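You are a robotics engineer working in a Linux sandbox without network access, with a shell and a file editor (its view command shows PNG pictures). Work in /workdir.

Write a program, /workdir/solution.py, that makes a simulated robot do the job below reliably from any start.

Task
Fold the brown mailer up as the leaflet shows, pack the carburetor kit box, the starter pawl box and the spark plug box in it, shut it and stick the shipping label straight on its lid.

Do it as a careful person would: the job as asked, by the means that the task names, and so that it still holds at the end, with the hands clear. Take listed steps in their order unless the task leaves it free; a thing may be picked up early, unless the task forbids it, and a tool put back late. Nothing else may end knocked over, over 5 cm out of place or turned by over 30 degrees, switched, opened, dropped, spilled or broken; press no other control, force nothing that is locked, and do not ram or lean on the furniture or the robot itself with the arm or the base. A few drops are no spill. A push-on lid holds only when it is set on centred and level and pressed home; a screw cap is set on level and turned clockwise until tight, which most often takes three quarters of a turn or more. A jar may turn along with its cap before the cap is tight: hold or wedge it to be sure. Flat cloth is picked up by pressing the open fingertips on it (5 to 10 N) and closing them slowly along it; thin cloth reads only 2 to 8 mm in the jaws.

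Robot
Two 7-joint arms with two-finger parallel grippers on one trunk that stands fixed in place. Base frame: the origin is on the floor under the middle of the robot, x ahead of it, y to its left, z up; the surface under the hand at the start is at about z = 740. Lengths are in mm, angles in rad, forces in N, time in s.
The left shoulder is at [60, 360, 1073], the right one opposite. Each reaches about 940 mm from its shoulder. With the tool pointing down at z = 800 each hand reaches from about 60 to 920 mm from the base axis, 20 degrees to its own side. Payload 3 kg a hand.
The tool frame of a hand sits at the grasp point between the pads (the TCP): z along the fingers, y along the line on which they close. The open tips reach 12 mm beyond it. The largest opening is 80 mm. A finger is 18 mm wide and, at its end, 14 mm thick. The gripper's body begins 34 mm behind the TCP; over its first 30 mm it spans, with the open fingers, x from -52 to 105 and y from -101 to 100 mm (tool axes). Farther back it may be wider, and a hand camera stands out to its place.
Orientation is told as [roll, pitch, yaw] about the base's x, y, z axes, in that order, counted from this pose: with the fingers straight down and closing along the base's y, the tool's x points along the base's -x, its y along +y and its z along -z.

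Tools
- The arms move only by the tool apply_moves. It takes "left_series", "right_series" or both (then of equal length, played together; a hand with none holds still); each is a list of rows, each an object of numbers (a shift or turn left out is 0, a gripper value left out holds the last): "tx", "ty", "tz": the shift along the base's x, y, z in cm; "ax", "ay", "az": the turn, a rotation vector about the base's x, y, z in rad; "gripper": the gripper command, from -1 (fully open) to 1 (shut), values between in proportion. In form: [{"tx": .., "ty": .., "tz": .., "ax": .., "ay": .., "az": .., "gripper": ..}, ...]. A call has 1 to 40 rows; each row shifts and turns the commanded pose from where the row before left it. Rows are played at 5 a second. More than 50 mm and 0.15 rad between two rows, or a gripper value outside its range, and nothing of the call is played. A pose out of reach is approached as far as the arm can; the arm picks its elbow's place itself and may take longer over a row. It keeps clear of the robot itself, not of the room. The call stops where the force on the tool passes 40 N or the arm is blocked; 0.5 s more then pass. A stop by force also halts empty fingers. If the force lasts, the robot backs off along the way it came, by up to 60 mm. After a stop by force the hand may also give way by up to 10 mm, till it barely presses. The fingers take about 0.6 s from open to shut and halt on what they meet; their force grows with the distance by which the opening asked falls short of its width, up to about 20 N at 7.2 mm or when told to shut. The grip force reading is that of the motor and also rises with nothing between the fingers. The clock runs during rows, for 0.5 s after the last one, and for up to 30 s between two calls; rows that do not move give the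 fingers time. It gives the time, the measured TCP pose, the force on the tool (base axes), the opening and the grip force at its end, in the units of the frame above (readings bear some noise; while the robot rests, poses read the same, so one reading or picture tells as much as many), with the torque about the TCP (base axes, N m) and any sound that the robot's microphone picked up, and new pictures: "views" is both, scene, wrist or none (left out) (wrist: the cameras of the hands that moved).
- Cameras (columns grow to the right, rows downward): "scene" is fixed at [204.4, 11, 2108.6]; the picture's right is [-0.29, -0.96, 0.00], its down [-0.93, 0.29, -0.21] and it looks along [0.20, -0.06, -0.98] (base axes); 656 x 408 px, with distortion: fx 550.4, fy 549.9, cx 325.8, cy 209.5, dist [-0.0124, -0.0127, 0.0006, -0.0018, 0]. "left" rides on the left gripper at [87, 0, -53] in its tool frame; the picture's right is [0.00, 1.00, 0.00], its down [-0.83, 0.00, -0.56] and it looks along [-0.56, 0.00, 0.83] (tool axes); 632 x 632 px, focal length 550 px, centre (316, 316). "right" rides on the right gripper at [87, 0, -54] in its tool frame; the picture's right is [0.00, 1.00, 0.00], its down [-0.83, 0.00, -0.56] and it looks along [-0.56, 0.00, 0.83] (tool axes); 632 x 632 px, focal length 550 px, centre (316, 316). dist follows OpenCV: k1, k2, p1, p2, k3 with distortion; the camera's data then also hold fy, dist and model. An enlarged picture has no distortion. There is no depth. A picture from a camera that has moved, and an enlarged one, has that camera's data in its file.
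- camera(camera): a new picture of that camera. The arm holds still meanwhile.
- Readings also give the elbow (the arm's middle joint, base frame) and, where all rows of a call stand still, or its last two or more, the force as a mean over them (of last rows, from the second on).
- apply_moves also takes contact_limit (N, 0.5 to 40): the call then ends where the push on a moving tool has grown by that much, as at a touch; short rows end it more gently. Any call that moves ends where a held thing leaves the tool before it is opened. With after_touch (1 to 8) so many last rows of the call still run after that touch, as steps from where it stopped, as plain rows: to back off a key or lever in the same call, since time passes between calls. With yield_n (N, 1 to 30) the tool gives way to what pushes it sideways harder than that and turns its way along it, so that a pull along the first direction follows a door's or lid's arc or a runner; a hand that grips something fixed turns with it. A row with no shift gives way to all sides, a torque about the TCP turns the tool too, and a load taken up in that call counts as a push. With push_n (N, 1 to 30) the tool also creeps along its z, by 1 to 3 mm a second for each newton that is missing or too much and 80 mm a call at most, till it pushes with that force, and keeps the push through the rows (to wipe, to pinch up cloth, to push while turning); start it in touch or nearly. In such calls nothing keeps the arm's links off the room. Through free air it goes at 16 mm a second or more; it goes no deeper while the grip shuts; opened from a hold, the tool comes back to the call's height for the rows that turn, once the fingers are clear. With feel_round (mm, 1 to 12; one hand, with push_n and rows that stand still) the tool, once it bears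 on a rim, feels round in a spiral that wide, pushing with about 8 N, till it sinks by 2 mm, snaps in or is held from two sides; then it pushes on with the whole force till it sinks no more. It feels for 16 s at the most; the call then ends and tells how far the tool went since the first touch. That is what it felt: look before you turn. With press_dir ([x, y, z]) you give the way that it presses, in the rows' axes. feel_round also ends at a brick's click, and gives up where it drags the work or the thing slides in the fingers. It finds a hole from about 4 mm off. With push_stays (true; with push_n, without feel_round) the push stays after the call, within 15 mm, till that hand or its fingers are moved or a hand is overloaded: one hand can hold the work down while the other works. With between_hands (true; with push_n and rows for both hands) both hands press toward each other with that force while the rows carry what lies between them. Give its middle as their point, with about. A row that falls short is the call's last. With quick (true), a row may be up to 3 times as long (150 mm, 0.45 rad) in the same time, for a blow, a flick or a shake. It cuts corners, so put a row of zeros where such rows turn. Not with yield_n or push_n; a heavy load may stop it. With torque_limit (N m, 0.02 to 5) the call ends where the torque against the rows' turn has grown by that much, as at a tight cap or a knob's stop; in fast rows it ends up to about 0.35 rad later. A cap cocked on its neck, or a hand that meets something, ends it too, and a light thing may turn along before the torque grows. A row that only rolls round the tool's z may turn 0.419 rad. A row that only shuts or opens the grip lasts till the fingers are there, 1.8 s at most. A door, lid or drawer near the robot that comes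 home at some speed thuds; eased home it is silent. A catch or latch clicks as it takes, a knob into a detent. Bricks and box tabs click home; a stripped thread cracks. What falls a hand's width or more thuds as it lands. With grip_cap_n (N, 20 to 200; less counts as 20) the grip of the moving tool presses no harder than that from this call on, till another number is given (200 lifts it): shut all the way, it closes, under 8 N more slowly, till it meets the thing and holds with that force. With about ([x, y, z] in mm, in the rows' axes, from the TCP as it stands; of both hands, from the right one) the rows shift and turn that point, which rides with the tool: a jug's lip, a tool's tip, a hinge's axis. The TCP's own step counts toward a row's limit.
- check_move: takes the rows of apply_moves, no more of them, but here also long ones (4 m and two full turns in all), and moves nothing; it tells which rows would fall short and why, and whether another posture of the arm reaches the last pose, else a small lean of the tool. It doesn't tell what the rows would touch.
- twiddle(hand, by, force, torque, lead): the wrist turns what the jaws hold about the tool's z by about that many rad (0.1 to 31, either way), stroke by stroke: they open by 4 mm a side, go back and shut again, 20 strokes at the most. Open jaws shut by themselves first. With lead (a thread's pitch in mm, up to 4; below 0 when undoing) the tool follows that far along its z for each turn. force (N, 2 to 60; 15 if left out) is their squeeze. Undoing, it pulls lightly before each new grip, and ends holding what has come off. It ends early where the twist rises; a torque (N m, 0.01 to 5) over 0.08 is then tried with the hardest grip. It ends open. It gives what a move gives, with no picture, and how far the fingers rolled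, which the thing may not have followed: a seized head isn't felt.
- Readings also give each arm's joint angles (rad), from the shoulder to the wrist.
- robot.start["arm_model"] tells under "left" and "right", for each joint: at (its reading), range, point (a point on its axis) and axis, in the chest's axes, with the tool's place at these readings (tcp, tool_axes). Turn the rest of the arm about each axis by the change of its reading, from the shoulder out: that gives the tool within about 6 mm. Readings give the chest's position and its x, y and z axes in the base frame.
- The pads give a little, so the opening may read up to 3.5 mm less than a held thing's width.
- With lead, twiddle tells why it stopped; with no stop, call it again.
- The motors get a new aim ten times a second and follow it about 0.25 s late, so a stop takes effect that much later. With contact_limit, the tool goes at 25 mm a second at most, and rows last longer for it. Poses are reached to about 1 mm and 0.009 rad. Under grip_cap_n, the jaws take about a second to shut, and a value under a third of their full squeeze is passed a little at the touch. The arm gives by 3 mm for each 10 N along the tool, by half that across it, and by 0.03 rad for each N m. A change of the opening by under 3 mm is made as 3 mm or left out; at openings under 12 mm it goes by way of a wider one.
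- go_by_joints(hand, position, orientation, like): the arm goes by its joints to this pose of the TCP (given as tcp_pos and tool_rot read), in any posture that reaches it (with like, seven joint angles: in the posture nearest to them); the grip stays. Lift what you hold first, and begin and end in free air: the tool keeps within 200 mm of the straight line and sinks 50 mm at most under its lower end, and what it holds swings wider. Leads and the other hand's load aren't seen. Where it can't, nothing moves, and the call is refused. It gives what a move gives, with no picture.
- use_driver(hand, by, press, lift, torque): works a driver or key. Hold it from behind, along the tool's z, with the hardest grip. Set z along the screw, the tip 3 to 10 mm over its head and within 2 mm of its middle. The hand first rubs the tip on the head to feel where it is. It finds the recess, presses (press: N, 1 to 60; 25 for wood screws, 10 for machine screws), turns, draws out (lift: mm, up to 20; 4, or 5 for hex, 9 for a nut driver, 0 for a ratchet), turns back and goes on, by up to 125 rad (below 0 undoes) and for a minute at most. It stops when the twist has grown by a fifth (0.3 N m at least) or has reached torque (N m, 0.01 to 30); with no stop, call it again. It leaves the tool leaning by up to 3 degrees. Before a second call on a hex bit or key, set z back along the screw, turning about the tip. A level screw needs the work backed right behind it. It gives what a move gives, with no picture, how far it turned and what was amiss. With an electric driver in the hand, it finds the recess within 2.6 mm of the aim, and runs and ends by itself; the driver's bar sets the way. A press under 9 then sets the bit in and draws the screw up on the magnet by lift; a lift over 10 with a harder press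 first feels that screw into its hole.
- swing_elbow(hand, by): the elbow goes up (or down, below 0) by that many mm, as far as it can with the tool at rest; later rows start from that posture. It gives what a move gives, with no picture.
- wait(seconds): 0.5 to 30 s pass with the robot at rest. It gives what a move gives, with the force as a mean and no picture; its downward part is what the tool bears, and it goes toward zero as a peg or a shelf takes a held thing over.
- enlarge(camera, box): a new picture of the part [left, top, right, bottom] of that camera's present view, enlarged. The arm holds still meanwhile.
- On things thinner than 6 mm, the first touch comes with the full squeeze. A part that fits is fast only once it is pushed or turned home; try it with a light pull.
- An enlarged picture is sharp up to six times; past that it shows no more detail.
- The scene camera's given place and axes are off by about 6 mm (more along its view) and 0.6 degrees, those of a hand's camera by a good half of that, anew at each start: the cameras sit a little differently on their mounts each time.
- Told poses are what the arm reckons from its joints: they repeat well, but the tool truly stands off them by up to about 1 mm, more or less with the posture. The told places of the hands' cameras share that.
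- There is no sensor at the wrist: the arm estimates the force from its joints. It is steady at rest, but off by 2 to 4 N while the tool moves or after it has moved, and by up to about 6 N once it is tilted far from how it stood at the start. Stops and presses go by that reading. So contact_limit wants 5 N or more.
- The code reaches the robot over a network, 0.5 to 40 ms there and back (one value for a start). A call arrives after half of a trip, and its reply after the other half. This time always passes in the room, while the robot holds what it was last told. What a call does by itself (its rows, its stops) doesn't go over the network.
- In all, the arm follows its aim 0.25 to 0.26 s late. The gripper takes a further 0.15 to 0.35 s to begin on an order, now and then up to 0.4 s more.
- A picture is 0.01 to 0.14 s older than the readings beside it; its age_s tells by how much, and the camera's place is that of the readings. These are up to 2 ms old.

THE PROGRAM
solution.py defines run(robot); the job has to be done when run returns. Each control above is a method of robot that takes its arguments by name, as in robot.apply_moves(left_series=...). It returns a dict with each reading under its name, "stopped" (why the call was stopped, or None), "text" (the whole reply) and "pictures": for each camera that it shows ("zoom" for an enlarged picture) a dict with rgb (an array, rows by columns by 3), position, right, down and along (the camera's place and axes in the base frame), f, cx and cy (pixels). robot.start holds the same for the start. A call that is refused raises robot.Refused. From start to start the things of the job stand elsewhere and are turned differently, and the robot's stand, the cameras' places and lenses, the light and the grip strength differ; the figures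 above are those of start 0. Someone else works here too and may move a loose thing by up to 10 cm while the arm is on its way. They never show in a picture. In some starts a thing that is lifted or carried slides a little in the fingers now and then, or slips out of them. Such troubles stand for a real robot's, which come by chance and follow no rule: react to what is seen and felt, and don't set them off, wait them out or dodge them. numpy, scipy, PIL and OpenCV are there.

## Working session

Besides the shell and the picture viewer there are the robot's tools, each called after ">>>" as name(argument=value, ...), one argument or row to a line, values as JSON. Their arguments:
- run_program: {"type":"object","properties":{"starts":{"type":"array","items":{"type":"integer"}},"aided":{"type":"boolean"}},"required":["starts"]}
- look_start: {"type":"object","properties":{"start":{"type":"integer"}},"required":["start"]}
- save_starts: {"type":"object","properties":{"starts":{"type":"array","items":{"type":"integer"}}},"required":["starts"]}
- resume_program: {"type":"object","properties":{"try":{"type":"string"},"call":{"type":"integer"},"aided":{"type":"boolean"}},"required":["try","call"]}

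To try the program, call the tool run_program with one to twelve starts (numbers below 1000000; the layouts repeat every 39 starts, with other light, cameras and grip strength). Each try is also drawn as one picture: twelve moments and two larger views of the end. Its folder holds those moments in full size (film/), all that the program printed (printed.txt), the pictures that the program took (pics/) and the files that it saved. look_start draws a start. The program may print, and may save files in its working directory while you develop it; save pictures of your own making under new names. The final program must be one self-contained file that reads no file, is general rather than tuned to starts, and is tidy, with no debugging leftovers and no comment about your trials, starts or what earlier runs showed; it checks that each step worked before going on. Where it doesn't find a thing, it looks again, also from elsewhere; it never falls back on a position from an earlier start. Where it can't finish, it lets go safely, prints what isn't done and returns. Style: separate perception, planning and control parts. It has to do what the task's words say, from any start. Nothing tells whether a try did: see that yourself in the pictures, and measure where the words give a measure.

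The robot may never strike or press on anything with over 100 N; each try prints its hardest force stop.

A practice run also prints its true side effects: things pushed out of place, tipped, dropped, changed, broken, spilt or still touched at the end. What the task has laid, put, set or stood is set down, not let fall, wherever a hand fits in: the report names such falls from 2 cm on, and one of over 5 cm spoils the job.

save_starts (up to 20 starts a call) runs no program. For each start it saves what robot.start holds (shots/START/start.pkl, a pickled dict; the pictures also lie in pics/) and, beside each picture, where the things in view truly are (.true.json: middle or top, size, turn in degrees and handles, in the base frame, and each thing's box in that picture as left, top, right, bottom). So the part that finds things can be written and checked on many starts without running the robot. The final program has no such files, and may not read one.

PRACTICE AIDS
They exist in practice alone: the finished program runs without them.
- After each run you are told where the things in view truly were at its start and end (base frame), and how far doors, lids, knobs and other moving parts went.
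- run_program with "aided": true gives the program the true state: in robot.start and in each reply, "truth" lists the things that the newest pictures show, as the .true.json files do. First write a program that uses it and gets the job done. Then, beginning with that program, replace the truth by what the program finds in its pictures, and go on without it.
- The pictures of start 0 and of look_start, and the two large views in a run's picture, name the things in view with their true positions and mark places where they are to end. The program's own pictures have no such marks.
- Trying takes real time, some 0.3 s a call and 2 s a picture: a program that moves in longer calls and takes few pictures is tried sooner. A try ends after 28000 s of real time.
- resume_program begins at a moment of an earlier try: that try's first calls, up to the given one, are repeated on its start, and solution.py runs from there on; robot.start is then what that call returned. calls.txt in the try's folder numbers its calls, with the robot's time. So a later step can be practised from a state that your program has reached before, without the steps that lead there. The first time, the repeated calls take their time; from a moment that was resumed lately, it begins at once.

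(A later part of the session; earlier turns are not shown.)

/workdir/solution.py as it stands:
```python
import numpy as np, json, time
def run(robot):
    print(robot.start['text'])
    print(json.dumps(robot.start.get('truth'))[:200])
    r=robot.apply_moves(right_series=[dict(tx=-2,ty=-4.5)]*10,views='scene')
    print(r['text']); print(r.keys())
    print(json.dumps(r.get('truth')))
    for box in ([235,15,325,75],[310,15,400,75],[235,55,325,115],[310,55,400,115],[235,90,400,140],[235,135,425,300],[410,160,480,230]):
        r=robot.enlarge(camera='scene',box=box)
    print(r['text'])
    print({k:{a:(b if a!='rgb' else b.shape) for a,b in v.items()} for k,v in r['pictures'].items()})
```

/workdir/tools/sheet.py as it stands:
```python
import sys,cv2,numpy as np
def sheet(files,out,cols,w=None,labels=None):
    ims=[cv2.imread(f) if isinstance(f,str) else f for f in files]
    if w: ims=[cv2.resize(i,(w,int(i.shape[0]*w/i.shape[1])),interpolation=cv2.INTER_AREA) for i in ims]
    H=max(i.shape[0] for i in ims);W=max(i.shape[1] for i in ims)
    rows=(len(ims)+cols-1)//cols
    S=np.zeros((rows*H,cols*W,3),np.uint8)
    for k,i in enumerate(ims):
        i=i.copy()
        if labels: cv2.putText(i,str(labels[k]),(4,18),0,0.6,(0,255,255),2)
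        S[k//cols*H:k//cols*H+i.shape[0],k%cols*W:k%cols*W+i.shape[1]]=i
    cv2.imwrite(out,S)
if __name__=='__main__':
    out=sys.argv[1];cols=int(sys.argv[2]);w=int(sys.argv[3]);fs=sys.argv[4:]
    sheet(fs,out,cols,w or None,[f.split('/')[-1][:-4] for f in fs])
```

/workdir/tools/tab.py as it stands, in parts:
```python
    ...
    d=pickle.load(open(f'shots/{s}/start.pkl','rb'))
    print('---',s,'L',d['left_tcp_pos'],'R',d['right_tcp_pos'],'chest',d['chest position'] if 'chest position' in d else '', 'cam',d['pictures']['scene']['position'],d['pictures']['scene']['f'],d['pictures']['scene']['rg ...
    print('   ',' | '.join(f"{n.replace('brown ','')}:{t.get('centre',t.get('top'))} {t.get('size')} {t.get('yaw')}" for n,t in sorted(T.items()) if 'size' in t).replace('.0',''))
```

```bash
cd /workdir; ls -R runs/004_start4 | head -60; cat runs/004_start4/calls.txt; python3 tools/sheet.py v/a.png 3 0 runs/004_start4/pics/00[2-8]*zoom*.png
```

```text
runs/004_start4:
calls.txt
film
film.png
pics
printed.txt
solution.py

runs/004_start4/film:
00_0s.png
01_0s.png
02_0s.png
03_3s.png
04_3s.png
05_3s.png
06_3s.png
07_3s.png
08_3s.png
09_3s.png
10_3s.png
11_3s.png

runs/004_start4/pics:
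000_left.json
000_left.png
000_right.json
000_right.png
000_scene.json
000_scene.png
001_scene.json
001_scene.png
002_zoom.json
002_zoom.png
003_zoom.json
003_zoom.png
004_zoom.json
004_zoom.png
005_zoom.json
005_zoom.png
006_zoom.json
006_zoom.png
007_zoom.json
007_zoom.png
008_zoom.json
008_zoom.png
1 2.5 s apply_moves
2 2.6 s enlarge
3 2.6 s enlarge
4 2.6 s enlarge
5 2.6 s enlarge
6 2.7 s enlarge
7 2.7 s enlarge
8 2.7 s enlarge
```

View /workdir/v/a.png

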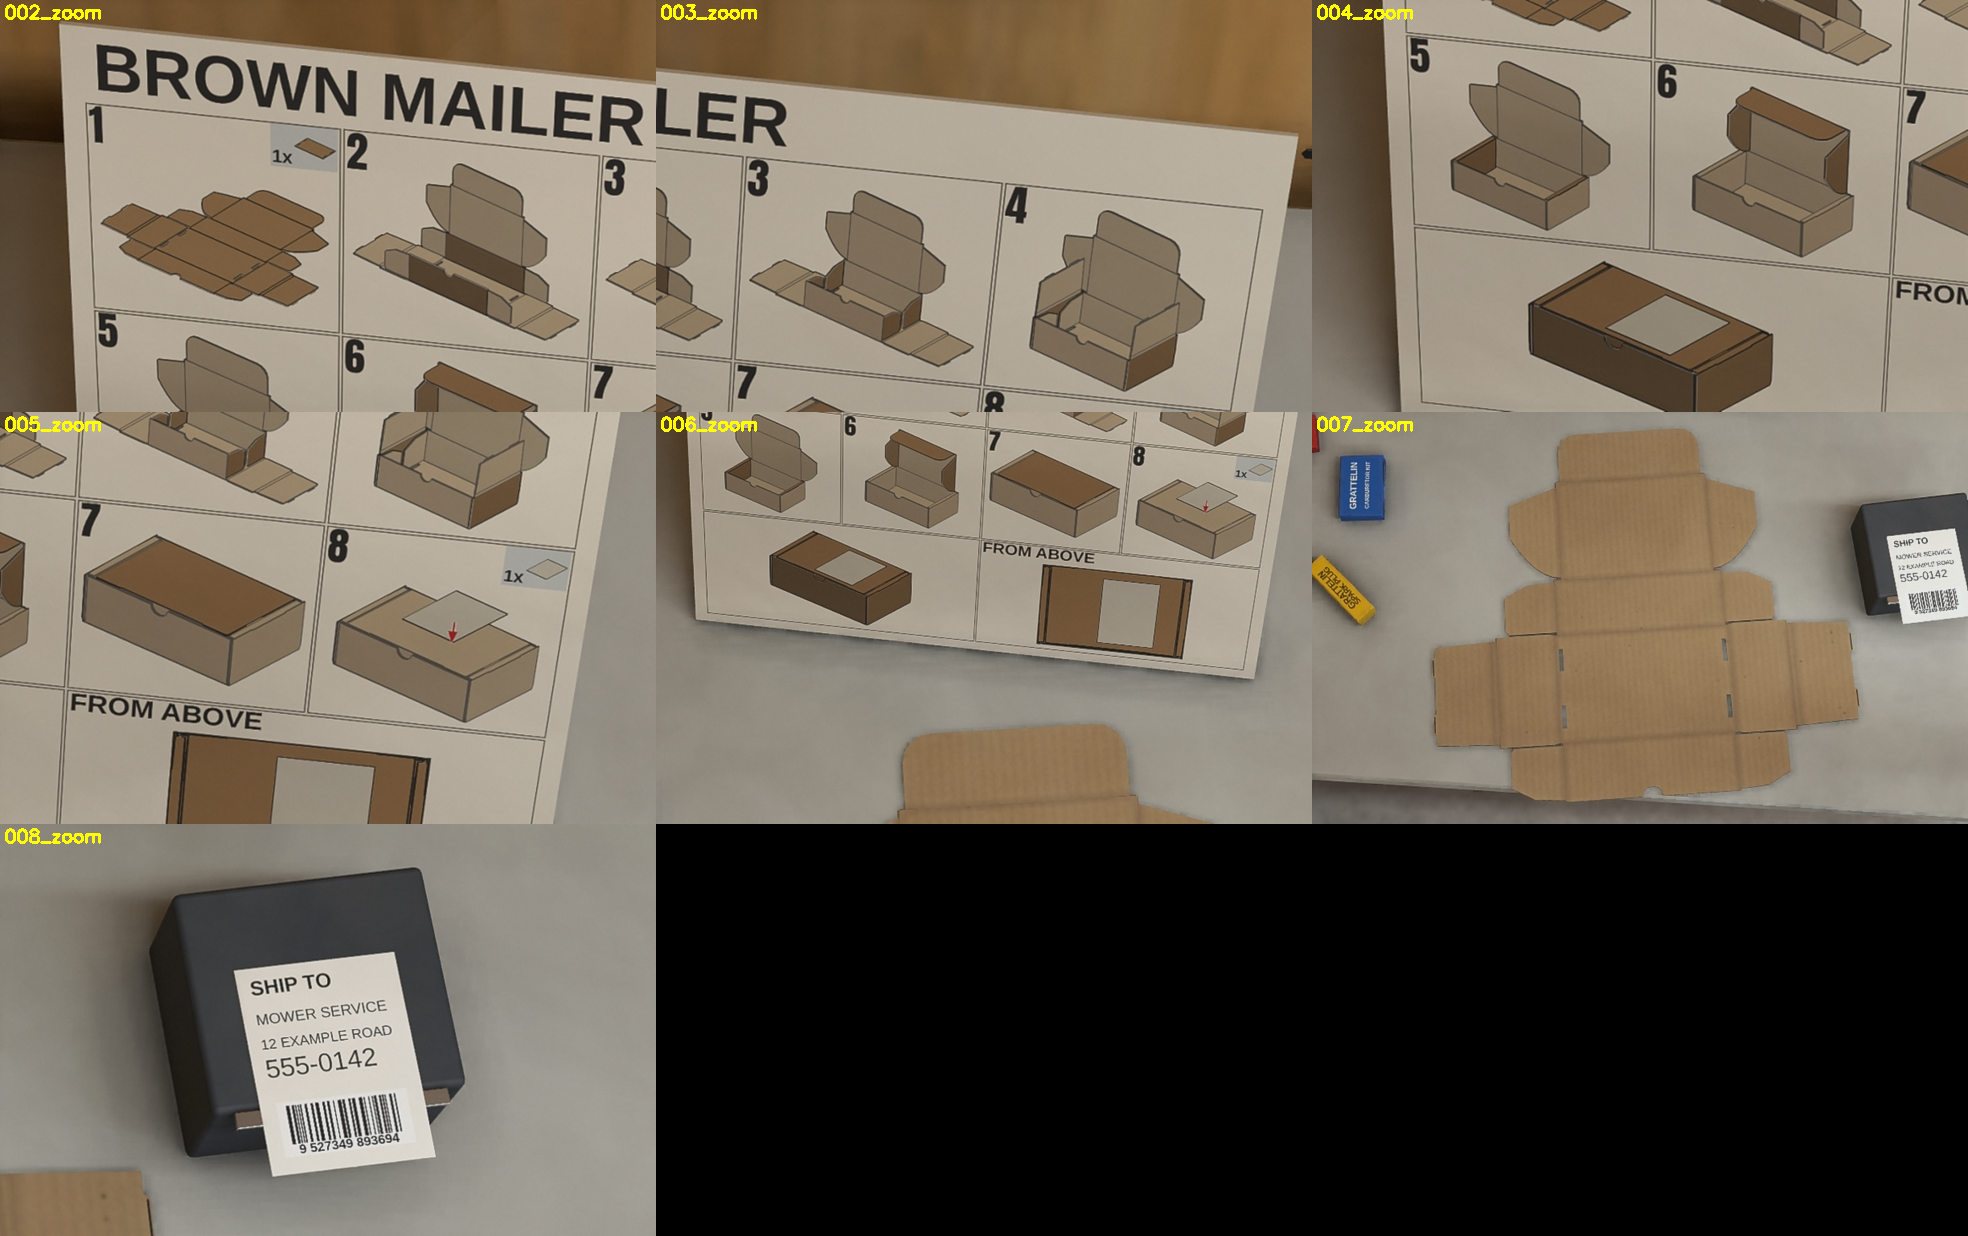

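```bash
cd /workdir; mkdir -p dev; cat > dev/lib.py <<'E'
import numpy as np, json, pickle, cv2
from scipy.spatial.transform import Rotation as Rot
np.set_printoptions(precision=1,suppress=True,linewidth=200)
R0=np.diag([-1.,1.,-1.])
Z=np.array([0,0,1.]);X=np.array([1.,0,0]);Y=np.array([0,1.,0])
rad=np.radians;deg=np.degrees
def A(*v): return np.array(v,float)
def unit(v): v=np.asarray(v,float); return v/np.linalg.norm(v)
def rot(axis,d): return Rot.from_rotvec(unit(axis)*rad(d)).as_matrix()
def down(yaw=0): return rot(Z,yaw)@R0
def frame(z,x):
    z=unit(z);x=unit(np.asarray(x,float)-z*np.dot(x,z));return np.c_[x,np.cross(z,x),z]
class Bot:
    def __init__(s,robot):
        s.r=robot;s.last=robot.start;s.cmd={};s.n=0;s.T={};s.note(robot.start)
        s.g={}
        for h in('left','right'): s.cmd[h]=s.pose(h)
    def note(s,r):
        s.last=r
        for t in r.get('truth') or []: s.T[t['name'].replace('brown mailer ','')]=t
        return r
    def pose(s,h):
        return np.array(s.last[h+'_tcp_pos'],float),Rot.from_euler('xyz',s.last[h+'_tool_rot']).as_matrix()@R0
    def force(s,h): return np.array(s.last[h+'_wrist_force'])
    def move(s,left=None,right=None,step=40,turn=.14,verbose=True,**kw):
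        """each: list of (p,R,width) waypoints, equal count for both hands"""
        W={h:w for h,w in(('left',left),('right',right)) if w is not None}
        W={h:([w] if isinstance(w,tuple) else w) for h,w in W.items()}
        n=max(len(w) for w in W.values());rows={h:[] for h in W}
        cur={h:s.cmd[h] for h in W};tr={h:[] for h in W}
        for i in range(n):
            k=1;d={}
            for h,w in W.items():
                wp=w[min(i,len(w)-1)];p=cur[h][0] if wp[0] is None else np.array(wp[0],float);R=cur[h][1] if wp[1] is None else wp[1]
                dp=p-cur[h][0];dr=Rot.from_matrix(R@cur[h][1].T).as_rotvec()
                k=max(k,int(np.ceil(np.linalg.norm(dp)/step-1e-6)),int(np.ceil(np.linalg.norm(dr)/turn-1e-6)))
                d[h]=(dp,dr,wp[2] if len(wp)>2 else None,cur[h]);cur[h]=(p,R)
            for h,(dp,dr,g,c0) in d.items():
                for j in range(k):
                    row=dict(zip(('tx','ty','tz','ax','ay','az'),map(float,np.r_[dp/k/10,dr/k])))
                    if g is not None: row['gripper']=float(np.clip(1-g/40,-1,1))
                    rows[h].append(row);tr[h].append((c0[0]+dp*(j+1)/k,Rot.from_rotvec(dr*(j+1)/k).as_matrix()@c0[1]))
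        N=len(next(iter(rows.values())));views=kw.pop('views',None)
        for a in range(0,N,40):
            k2=dict(kw)
            if views and a+40>=N:k2['views']=views
            r=s.note(s.r.apply_moves(**{h+'_series':rows[h][a:a+40] for h in rows},**k2));s.n+=1
            for h in rows: s.cmd[h]=tr[h][min(a+40,N)-1]
            if r['stopped'] or any(k in kw for k in('push_n','yield_n')):
                for h in rows:s.cmd[h]=s.pose(h)
            if verbose:s.show(W)
            if r['stopped']:break
        return r
    def show(s,hs=('left','right')):
        r=s.last
        ex=[l for l in r['text'].split('\n') if not l.startswith(('clock','left_','right_','chest','left joints','right joints','stopped'))]
        print(f"#{s.n} t={r['clock']}",*[f"{h[0].upper()} p={s.pose(h)[0]} e={s.pose(h)[0]-s.cmd[h][0]} F={s.force(h)} w={r[h+'_grip_width']}" for h in hs],('STOP '+str(r['stopped'])) if r['stopped'] else '',*ex)
    def cam(s,c):
        s.n+=1;return s.note(s.r.camera(camera=c))['pictures'][c]
    def zoom(s,c,box):
        s.n+=1;return s.note(s.r.enlarge(camera=c,box=[int(b) for b in box]))['pictures']['zoom']
    def angles(s):
        print('   ANG',{n:t['now'] for n,t in ((t['name'].replace('brown mailer ',''),t) for t in s.last.get('truth') or []) if 'now' in t},[(t['centre'],t['yaw'],t['tilt']) for t in s.last.get('truth') or [] if t['name']=='brown mailer'])
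def project(c,P):
    P=np.asarray(P,float)-c['position'];z=P@np.array(c['along']);x=P@np.array(c['right'])/z;y=P@np.array(c['down'])/z
    if 'dist' in c:
        k1,k2,p1,p2,k3=c['dist'];r2=x*x+y*y;q=1+r2*(k1+r2*(k2+r2*k3))
        x,y=x*q+2*p1*x*y+p2*(r2+2*x*x),y*q+p1*(r2+2*y*y)+2*p2*x*y
    return np.stack([c['cx']+c['f']*x,c['cy']+c.get('fy',c['f'])*y],-1)
E
cat > mk.sh <<'E'
#!/bin/bash
cd /workdir; cat dev/lib.py "$@" > solution.py; python3 -m py_compile solution.py && echo ok
E
chmod +x mk.sh
cat > dev/e1.py <<'E'
def run(robot):
    b=Bot(robot)
    b.move(right=(A(420,-570,1000),down(0)))
    # camera straight down above the blank
    Rr=rot(Y,34.15)@down(0)
    c=A(620,-10,1330); p=c-Rr@A(87,0,-54)
    b.move(right=(p,Rr),views='wrist')
    for box in ([0,0,316,316],[316,0,632,316],[0,230,316,546],[316,230,632,546]): b.zoom('right',box)
    b.move(right=(A(420,-570,1000),down(0)))
    # left looks at the right hand's fingers
    b.move(right=(A(520,-60,900),down(90),80),left=(A(520,200,1000),down(0)))
    Rl=frame(rot(X,-34.15)@A(0,-1,0),A(0,0,1))
    print(Rl@A(-.56,0,.83))
    Rl=frame(rot(X,-34.15+15)@A(0,-1,0),A(0,0,1))
    Rl=frame(A(0,-1,-0.15),A(0,0,1))
    b.move(left=(A(520,200,1000),Rl),views='both')
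    print(b.last['text'])
    b.move(right=(None,down(0)),views='both')
    b.cam('left')
E
./mk.sh dev/e1.py
```

```text
ok
```

>>> run_program(
  starts=[4],
  aided=true,
)

```text
start 4: the program ran to its end; ended at 22 s after 11 calls; force stops 0; side effects: none; picture: runs/005_start4/film.png
truly, at the start (base frame, mm): brown mailer middle [527.0, -19.0, 741.0], turned -82.0 degrees; carburetor kit box middle [735.0, 322.0, 748.0], turned 6.0 degrees; brown mailer inside top [531.0, -18.0, 743.0], turned -82.0 degrees; starter pawl box middle [795.0, 413.0, 748.0], turned 101.0 degrees; spark plug box middle [610.0, 330.0, 751.0], turned 49.0 degrees; shipping label middle [649.0, -320.0, 815.0], turned -79.0 degrees; brown mailer right back ear middle [635.0, -128.0, 741.0], turned to 0.0 degrees (shut 90.0, open 0.0); brown mailer right outer wall middle [544.0, -149.0, 741.0], turned to 0.0 degrees (shut 90.0, open 0.0); brown mailer right wall top middle [549.0, -184.0, 741.0], turned to 0.0 degrees (shut 90.0, open 0.0); brown mailer right lid wing middle [727.0, -105.0, 741.0], turned to 0.0 degrees (shut 90.0, open 0.0); brown mailer back wall middle [620.0, -7.0, 741.0], turned to -0.0 degrees (shut 90.0, open 0.0); brown mailer right inner wall middle [553.0, -219.0, 741.0], turned to 0.0 degrees (shut 90.0, open 0.0); label feeder middle [681.0, -314.0, 777.0], turned -79.0 degrees; brown mailer lid middle [711.0, 6.0, 741.0], turned to -0.0 degrees (shut 90.0, open 0.0); brown mailer right front ear middle [451.0, -152.0, 741.0], turned to -0.0 degrees (shut 90.0, open 0.0); brown mailer front wall middle [434.0, -31.0, 741.0], turned to 0.0 degrees (shut 90.0, open 0.0)
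truly, at the end (base frame, mm): brown mailer middle [527.0, -19.0, 741.0], turned -82.0 degrees; carburetor kit box middle [735.0, 322.0, 748.0], turned 6.0 degrees; brown mailer inside top [531.0, -18.0, 743.0], turned -82.0 degrees; starter pawl box middle [795.0, 413.0, 748.0], turned 101.0 degrees; shipping label middle [649.0, -320.0, 815.0], turned -79.0 degrees; brown mailer right front ear middle [451.0, -152.0, 741.0], turned to -0.0 degrees (shut 90.0, open 0.0); brown mailer right outer wall middle [544.0, -149.0, 741.0], turned to 0.0 degrees (shut 90.0, open 0.0); brown mailer right wall top middle [549.0, -184.0, 741.0], turned to 0.0 degrees (shut 90.0, open 0.0); brown mailer right inner wall middle [553.0, -219.0, 741.0], turned to 0.0 degrees (shut 90.0, open 0.0); brown mailer front wall middle [434.0, -31.0, 741.0], turned to 0.0 degrees (shut 90.0, open 0.0); brown mailer right back ear middle [635.0, -128.0, 741.0], turned to 0.0 degrees (shut 90.0, open 0.0); brown mailer back wall middle [620.0, -7.0, 741.0], turned to -0.0 degrees (shut 90.0, open 0.0); brown mailer left inner wall middle [500.0, 182.0, 741.0], turned to 0.0 degrees (shut 90.0, open 0.0); brown mailer left wall top middle [505.0, 147.0, 741.0], turned to 0.0 degrees (shut 90.0, open 0.0); brown mailer left outer wall middle [509.0, 111.0, 741.0], turned to 0.0 degrees (shut 90.0, open 0.0); label feeder middle [681.0, -314.0, 777.0], turned -79.0 degrees
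truly, parts that move: brown mailer right back ear turns from 90 (shut) to 0 (open) degrees: 0 at the start, 0 to 0 on the way, 0 at the end; brown mailer right outer wall turns from 90 (shut) to 0 (open) degrees: 0 at the start, 0 to 0 on the way, 0 at the end; brown mailer right wall top turns from 90 (shut) to 0 (open) degrees: 0 at the start, 0 to 0 on the way, 0 at the end; brown mailer right lid wing turns from 90 (shut) to 0 (open) degrees: 0 at the start, 0 to 0 on the way, 0 at the end; brown mailer back wall turns from 90 (shut) to 0 (open) degrees: -0 at the start, -0 to -0 on the way, -0 at the end; brown mailer right inner wall turns from 90 (shut) to 0 (open) degrees: 0 at the start, 0 to 0 on the way, 0 at the end; brown mailer lid turns from 90 (shut) to 0 (open) degrees: -0 at the start, -0 to -0 on the way, -0 at the end; brown mailer right front ear turns from 90 (shut) to 0 (open) degrees: -0 at the start, -0 to -0 on the way, -0 at the end
#1 t=3.2 R p=[ 419.1 -570.9  999.7] e=[-0.9 -0.9 -0.3] F=[-2.4  2.1  1.4] w=79.9 
#2 t=7.1 R p=[ 622.4 -100.8 1198.1] e=[-39.3 -90.8 -38.4] F=[-1.6  0.6  1.2] w=79.9  right hand out of reach, approached as far as the arm can: row 15 (row 15: the arm is stretched; short by 28.0 mm and 0.017 rad)
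#7 t=11.7 R p=[ 379.8 -660.3  961.6] e=[-40.2 -90.3 -38.4] F=[ 0.7 -0.3  1.1] w=79.9 
#8 t=15.3 L p=[ 520.4  199.6 1000.9] e=[ 0.4 -0.4  0.9] F=[ 2.  -0.3  0.4] w=79.9 R p=[ 480.  -150.   862.2] e=[-40.  -90.  -37.8] F=[-1.7 -0.6  1.1] w=79.9 
[ 0. -1.  0.]
#9 t=18.8 L p=[ 520.9  200.  1000.3] e=[0.9 0.  0.3] F=[-0.5  0.  -0.9] w=79.9 
clock: 18.8
left_tcp_pos: [520.9, 200.0, 1000.3]
left_tool_rot: [-0.002, 1.421, 1.574]
left_wrist_force: [-0.5, 0.0, -0.9]
left_wrist_torque: [-0.25, -0.62, 0.22]
left_grip_width: 79.9
left_grasp_force: 0.1
left_joint angles: [-0.752, 0.185, 0.688, 2.402, 1.361, 1.389, 0.614]
left_elbow: [184.0, 403.9, 1371.9]
right_tcp_pos: [480.0, -150.4, 862.2]
right_tool_rot: [0.0, -0.094, 1.569]
right_wrist_force: [-1.4, -0.2, 0.7]
right_wrist_torque: [-0.23, -0.1, 0.02]
right_grip_width: 79.9
right_grasp_force: 0.0
right_joint angles: [0.545, 0.152, -0.08, 2.525, 0.23, 0.433, -1.312]
right_elbow: [173.9, -299.0, 1372.8]
left joints allow a turn about the tool's z of: [4.189, -1.396]
chest position: [-0.2, -0.0, 1072.9]
chest axes: [[1.0, 0.0, 0.0001], [0.0, 1.0, 0.0001], [-0.0001, -0.0001, 1.0]]
#10 t=21.8 R p=[ 479.8 -150.7  862.4] e=[-40.2 -90.7 -37.6] F=[-0.4 -2.   0.6] w=79.9
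```

```bash
cd /workdir; ls runs/005_start4/pics/*.png; python3 tools/sheet.py v/a.png 3 0 runs/005_start4/pics/00[1-9]*.png
```

```text
runs/005_start4/pics/000_left.png
runs/005_start4/pics/000_right.png
runs/005_start4/pics/000_scene.png
runs/005_start4/pics/002_right.png
runs/005_start4/pics/004_zoom.png
runs/005_start4/pics/005_zoom.png
runs/005_start4/pics/006_zoom.png
runs/005_start4/pics/007_zoom.png
runs/005_start4/pics/011_left.png
runs/005_start4/pics/011_scene.png
runs/005_start4/pics/012_right.png
runs/005_start4/pics/012_scene.png
runs/005_start4/pics/013_left.png
```

View /workdir/v/a.png

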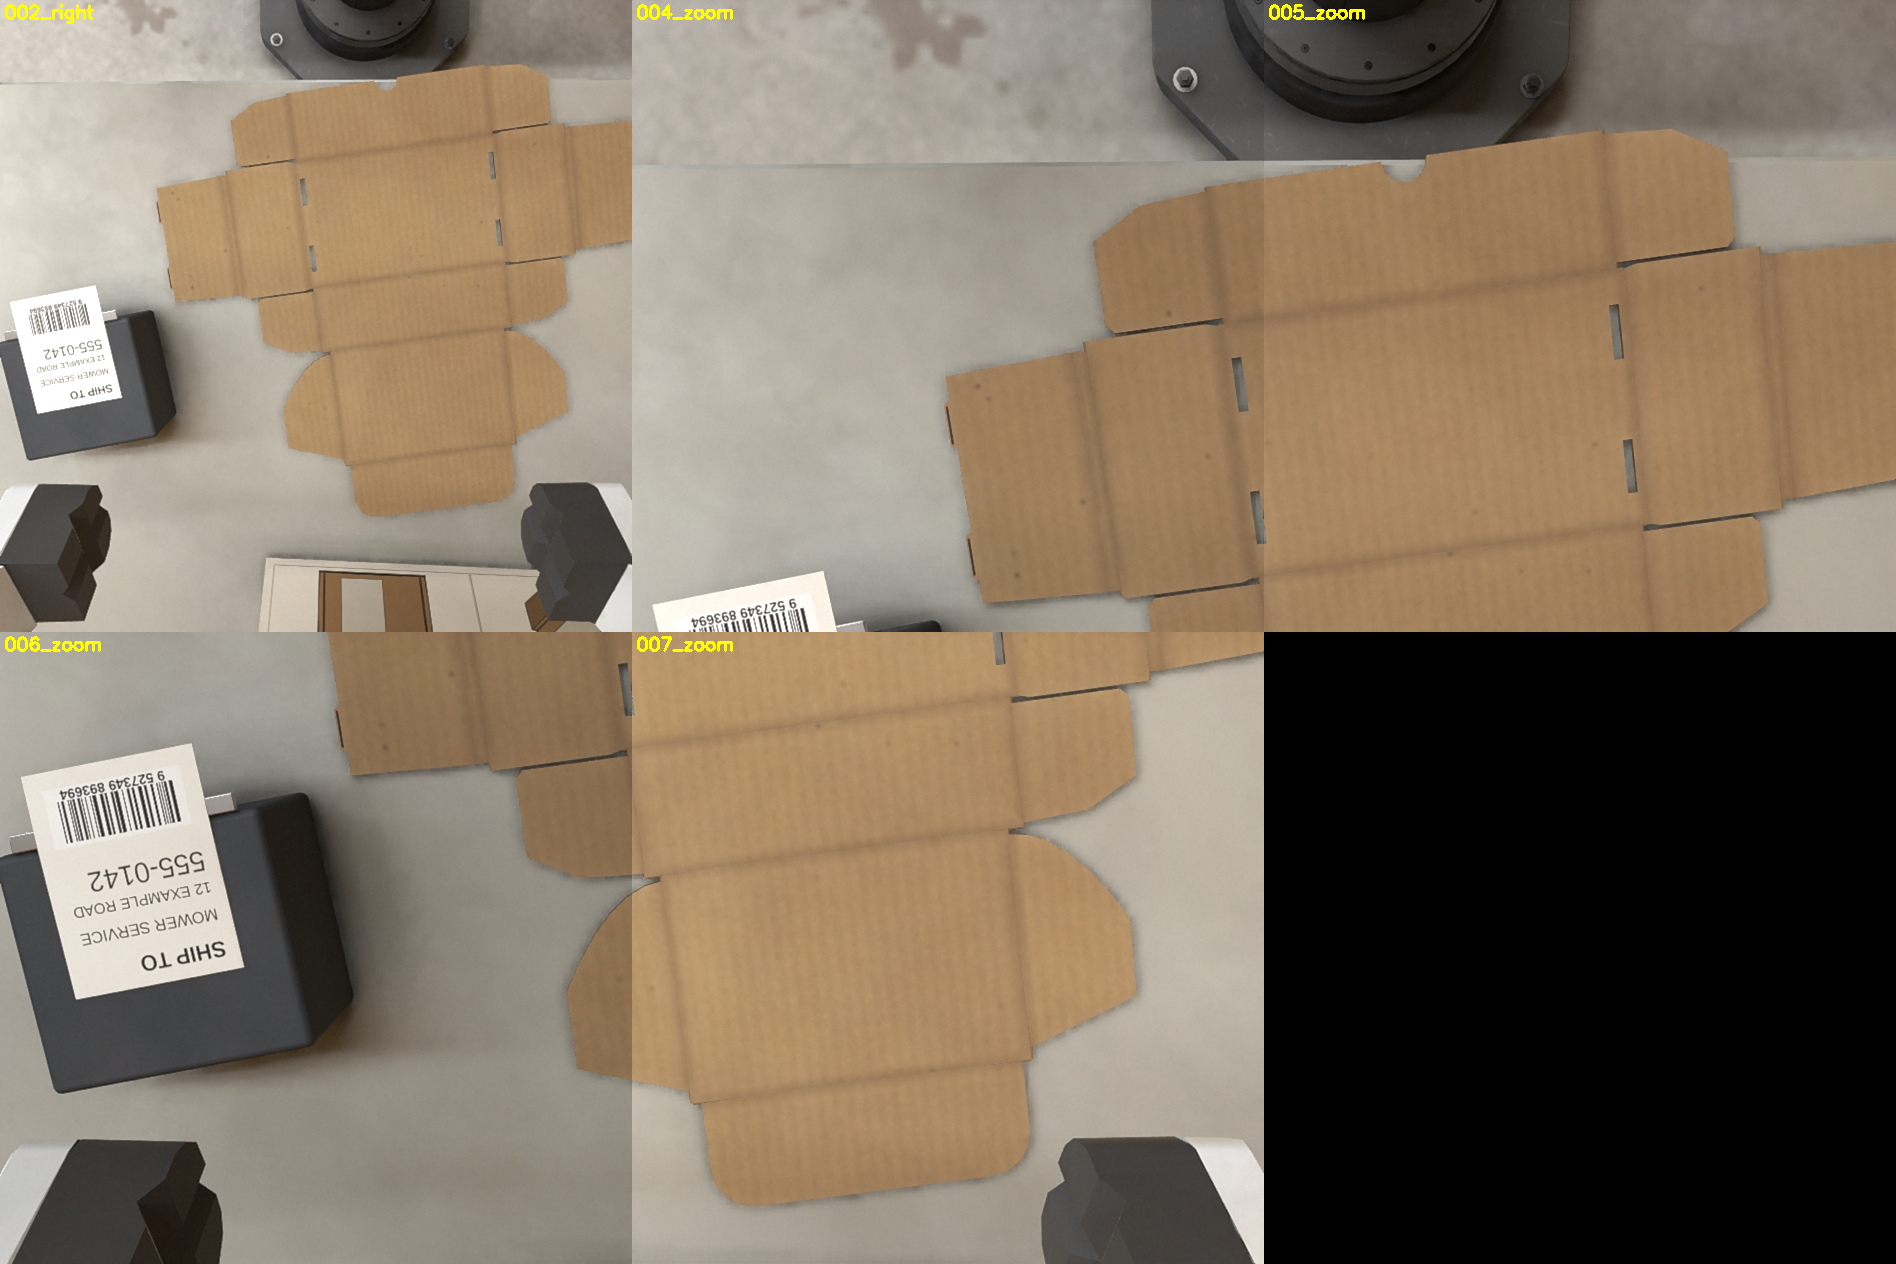

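View /workdir/runs/005_start4/film.png

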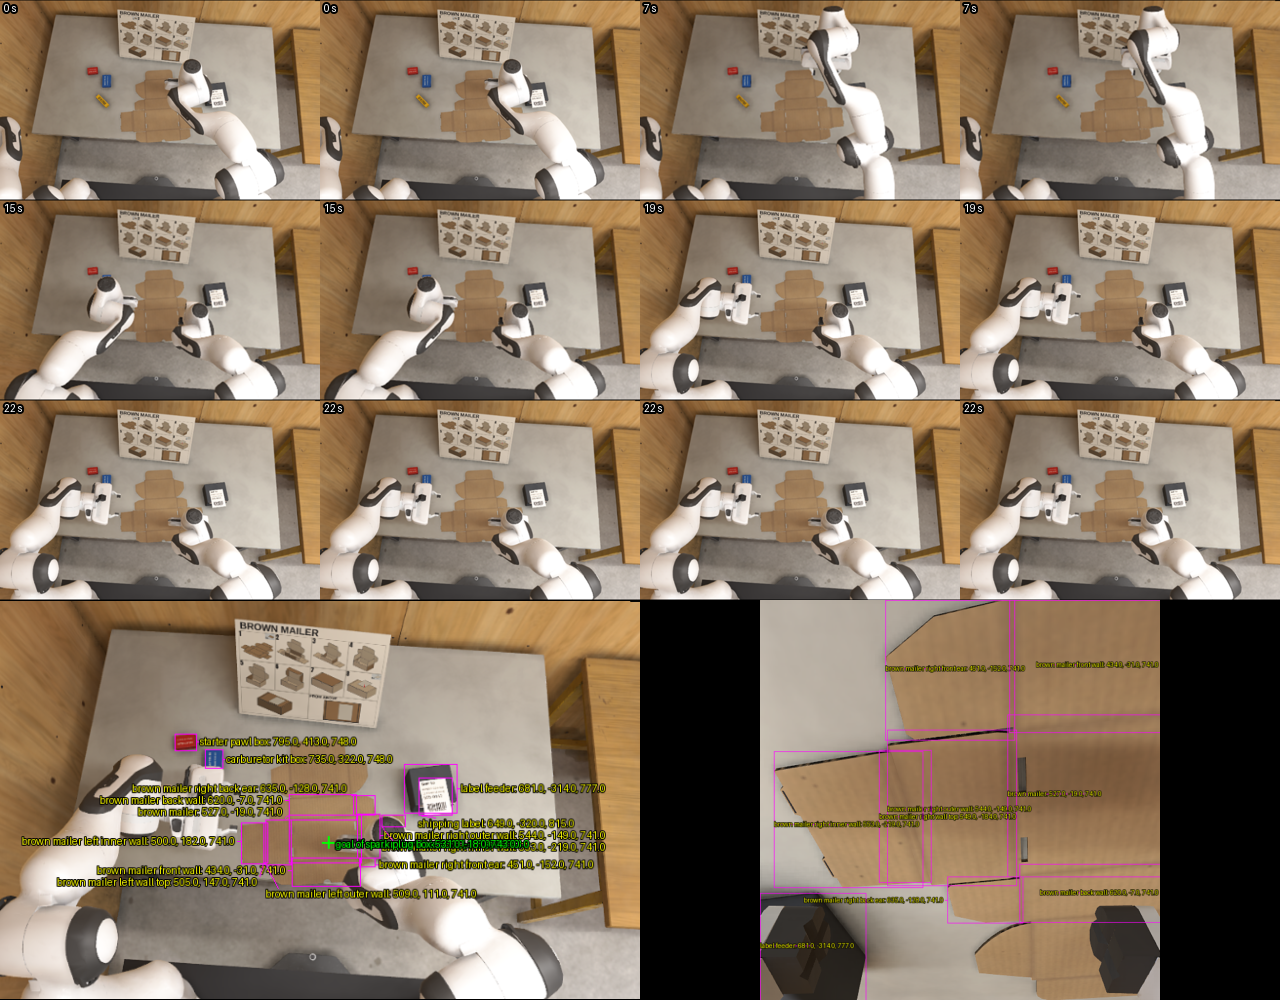

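```bash
cd /workdir; cat > tools/pic.py <<'E'
import sys,json,cv2,numpy as np
sys.path.insert(0,'/workdir/dev')
from lib import *
def load(f):
    c={k:(np.array(v) if isinstance(v,list) else v) for k,v in json.load(open(f[:-4]+'.json')).items()}
    c['rgb']=cv2.imread(f)[...,::-1];return c
def rectify(c,o,ex,ey,xr,yr,s):
    u,v=np.meshgrid(np.arange(xr[0],xr[1],1/s),np.arange(yr[1],yr[0],-1/s))
    P=o+u[...,None]*ex+v[...,None]*ey
    q=project(c,P).astype(np.float32)
    return cv2.remap(np.ascontiguousarray(c['rgb'][...,::-1]),q[...,0]-.5,q[...,1]-.5,cv2.INTER_CUBIC)
E
python3 - <<'E'
import sys;sys.path.insert(0,'tools')
from pic import *
a=rad(-82.3);ex=A(np.cos(a),np.sin(a),0);ey=np.cross(Z,ex);o=A(527,-19,743)
s=4
out=None
for f in ['002_right','005_zoom','007_zoom','004_zoom']:
    im=rectify(load(f'runs/005_start4/pics/{f}.png'),o,ex,ey,(-110,250),(-140,320),s)
    out=im if out is None else np.where((im.sum(2)>0)[...,None]&(cv2.erode((im.sum(2)>0).astype(np.uint8),np.ones((9,9)))[...,None]>0),im,out)
out=np.ascontiguousarray(out)
for u in range(-100,250,20):
    for v in range(-140,320,20):
        x,y=int((u+110)*s),int((320-v)*s);cv2.drawMarker(out,(x,y),(255,0,0),0,7)
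        if u==-100: cv2.putText(out,str(v),(0,y),0,.45,(255,0,0))
        if v==300: cv2.putText(out,str(u),(x-10,20),0,.45,(255,0,0))
cv2.imwrite('v/a.png',out)
E
python3 tools/sheet.py v/b.png 2 0 runs/005_start4/pics/01[13]_left.png
```

```text
(no output)
```

View /workdir/v/a.png

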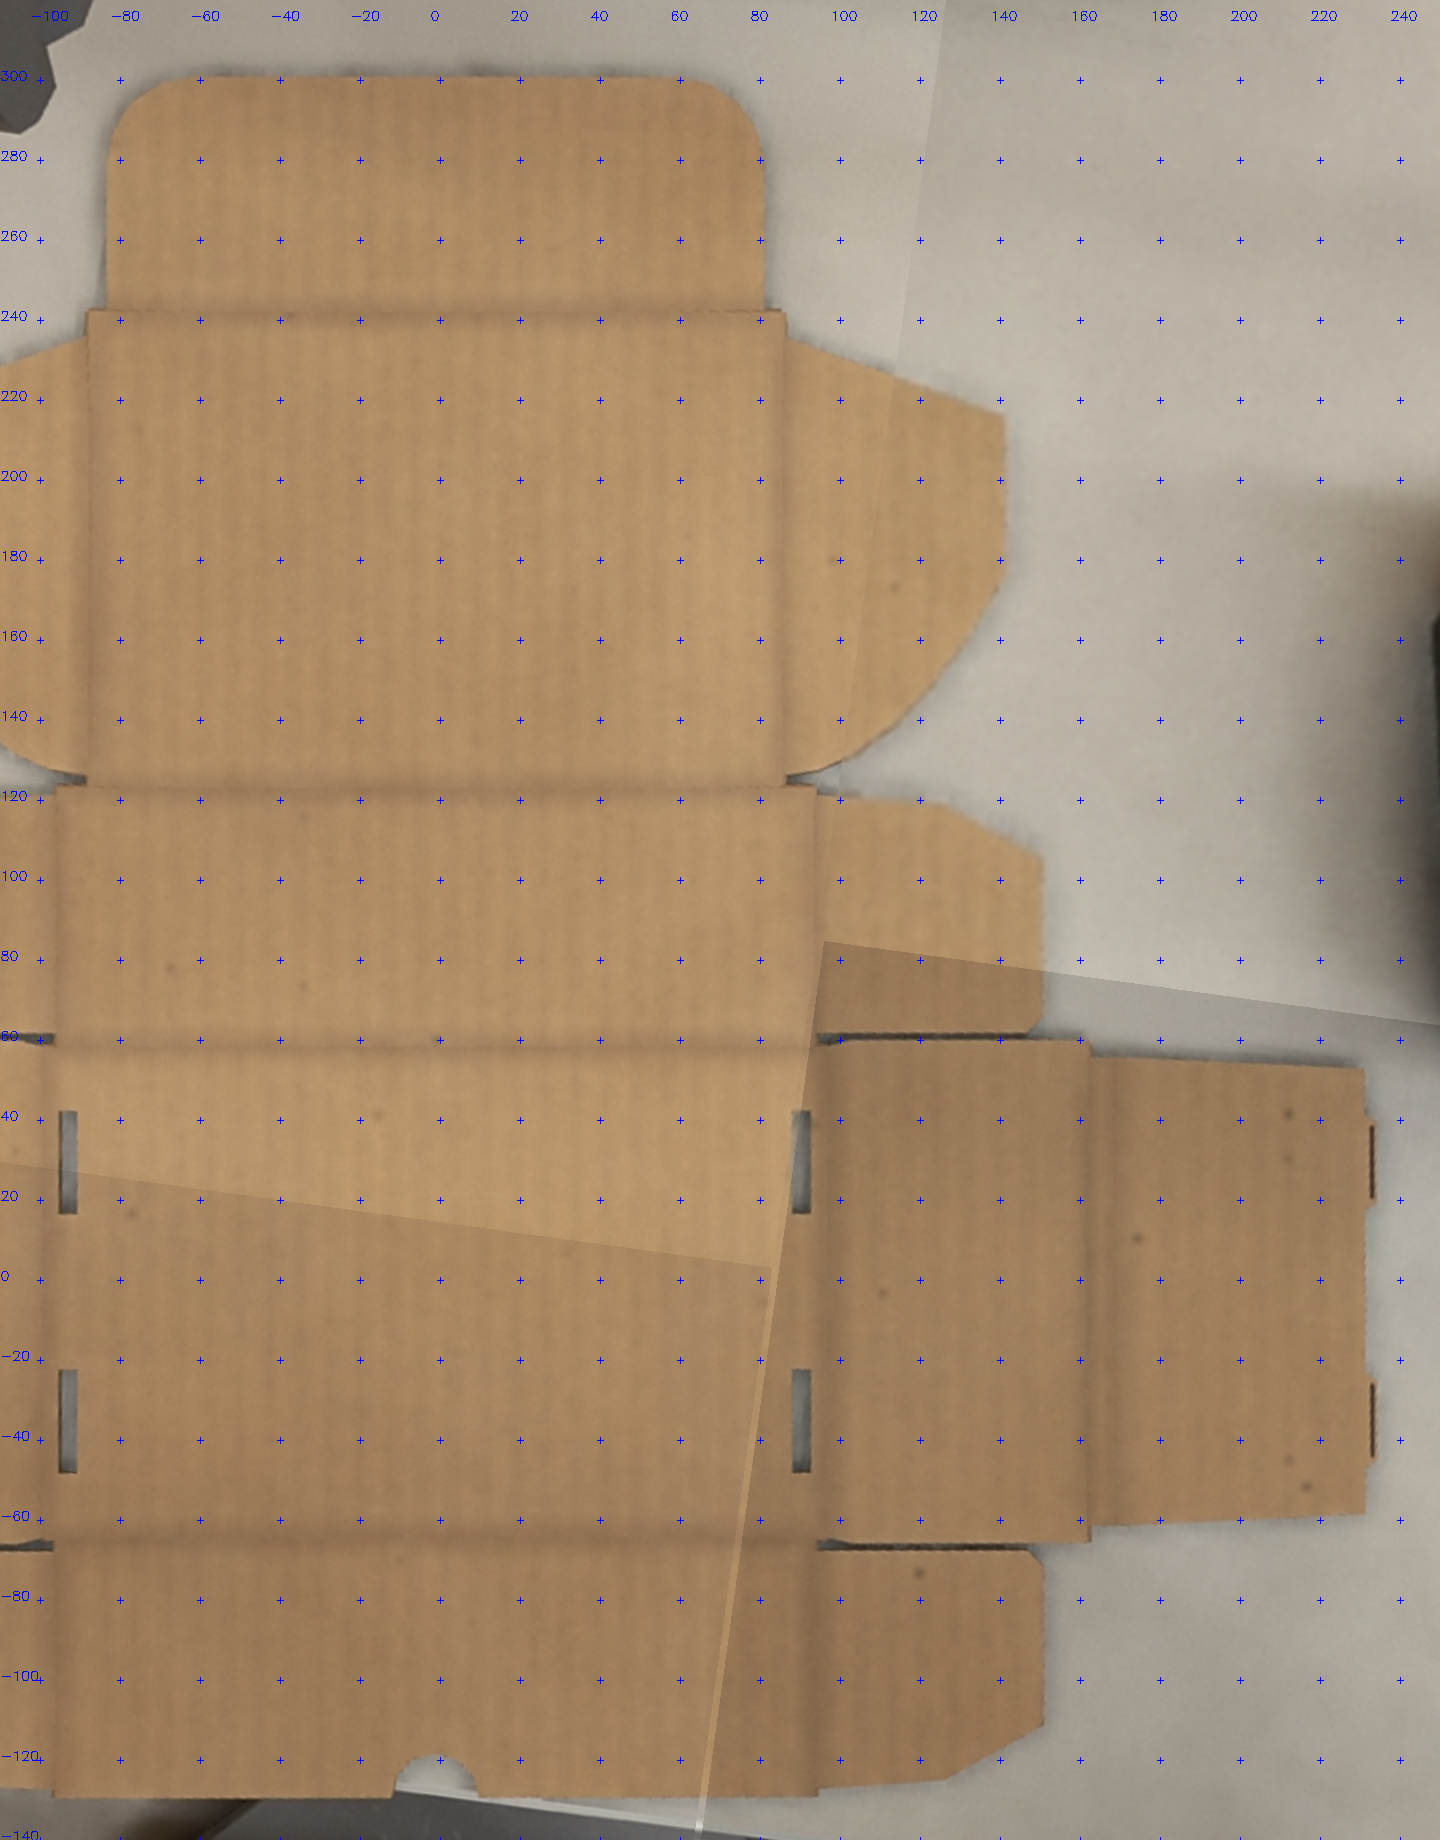

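View /workdir/v/b.png

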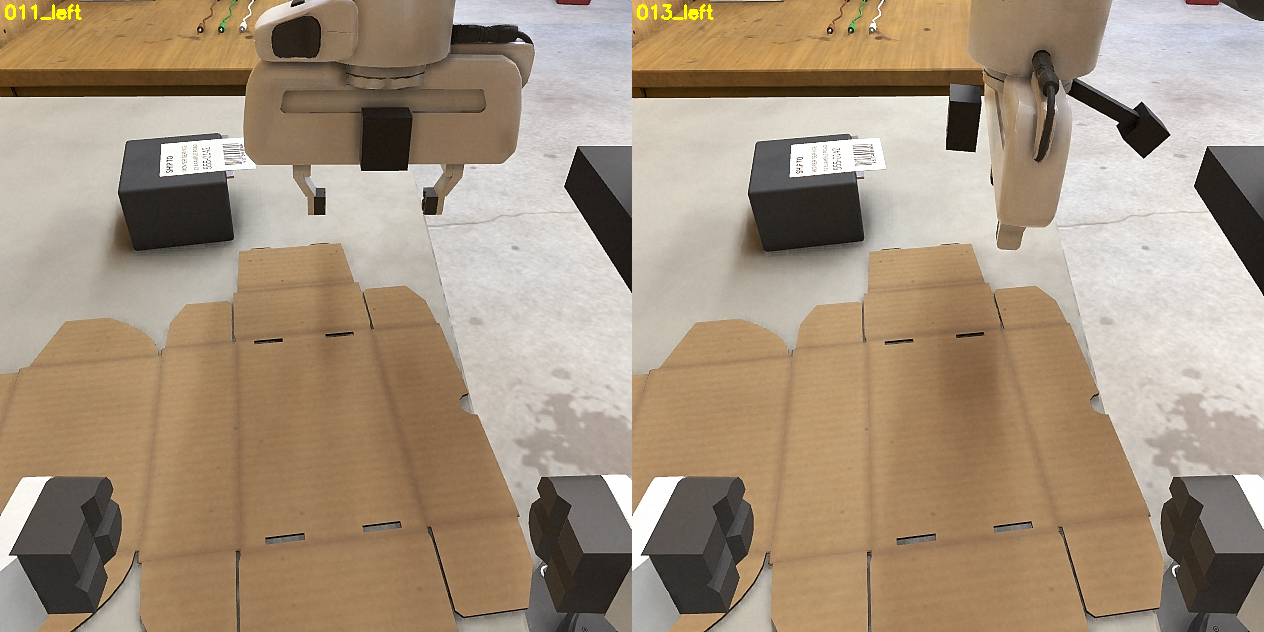

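```bash
cd /workdir; python3 - <<'E'
import re
s=open('dev/lib.py').read()
s=s.replace("if r['stopped'] or any(","if r['stopped'] or 'out of reach' in r['text'] or any(")
s=s.replace("            if r['stopped']:break","            if r['stopped'] or 'out of reach' in r['text']:break")
s+='''
class Fr:
    def __init__(s,o,yaw): s.o=A(o[0],o[1],740);s.R=rot(Z,yaw);s.yaw=yaw
    def p(s,*v): return s.o+s.R@(A(*v) if len(v)==3 else np.asarray(v[0],float))
    def d(s,*v): return s.R@A(*v)
    def inv(s,p): return s.R.T@(p-s.o)
'''
open('dev/lib.py','w').write(s)
E
cat > dev/e1.py <<'E'
def run(robot):
    b=Bot(robot)
    Rl=frame(rot(X,-34.15)@A(0,-1,0),A(0,0,1))
    cam=A(520,330,960)
    b.move(right=(A(520,-120,900),down(90),20),left=(cam-Rl@A(87,0,-53),Rl))
    b.zoom('left',[166,166,466,466]); b.zoom('left',[256,330,376,450]);print(b.last['text'])
    b.move(right=(None,down(0)))
    b.zoom('left',[166,166,466,466]); b.zoom('left',[256,330,376,450]);print(b.last['text'])
    b.move(right=(None,down(-90)))
    b.zoom('left',[166,166,466,466]);print(b.last['text'])
E
./mk.sh dev/e1.py
```

```text
ok
```

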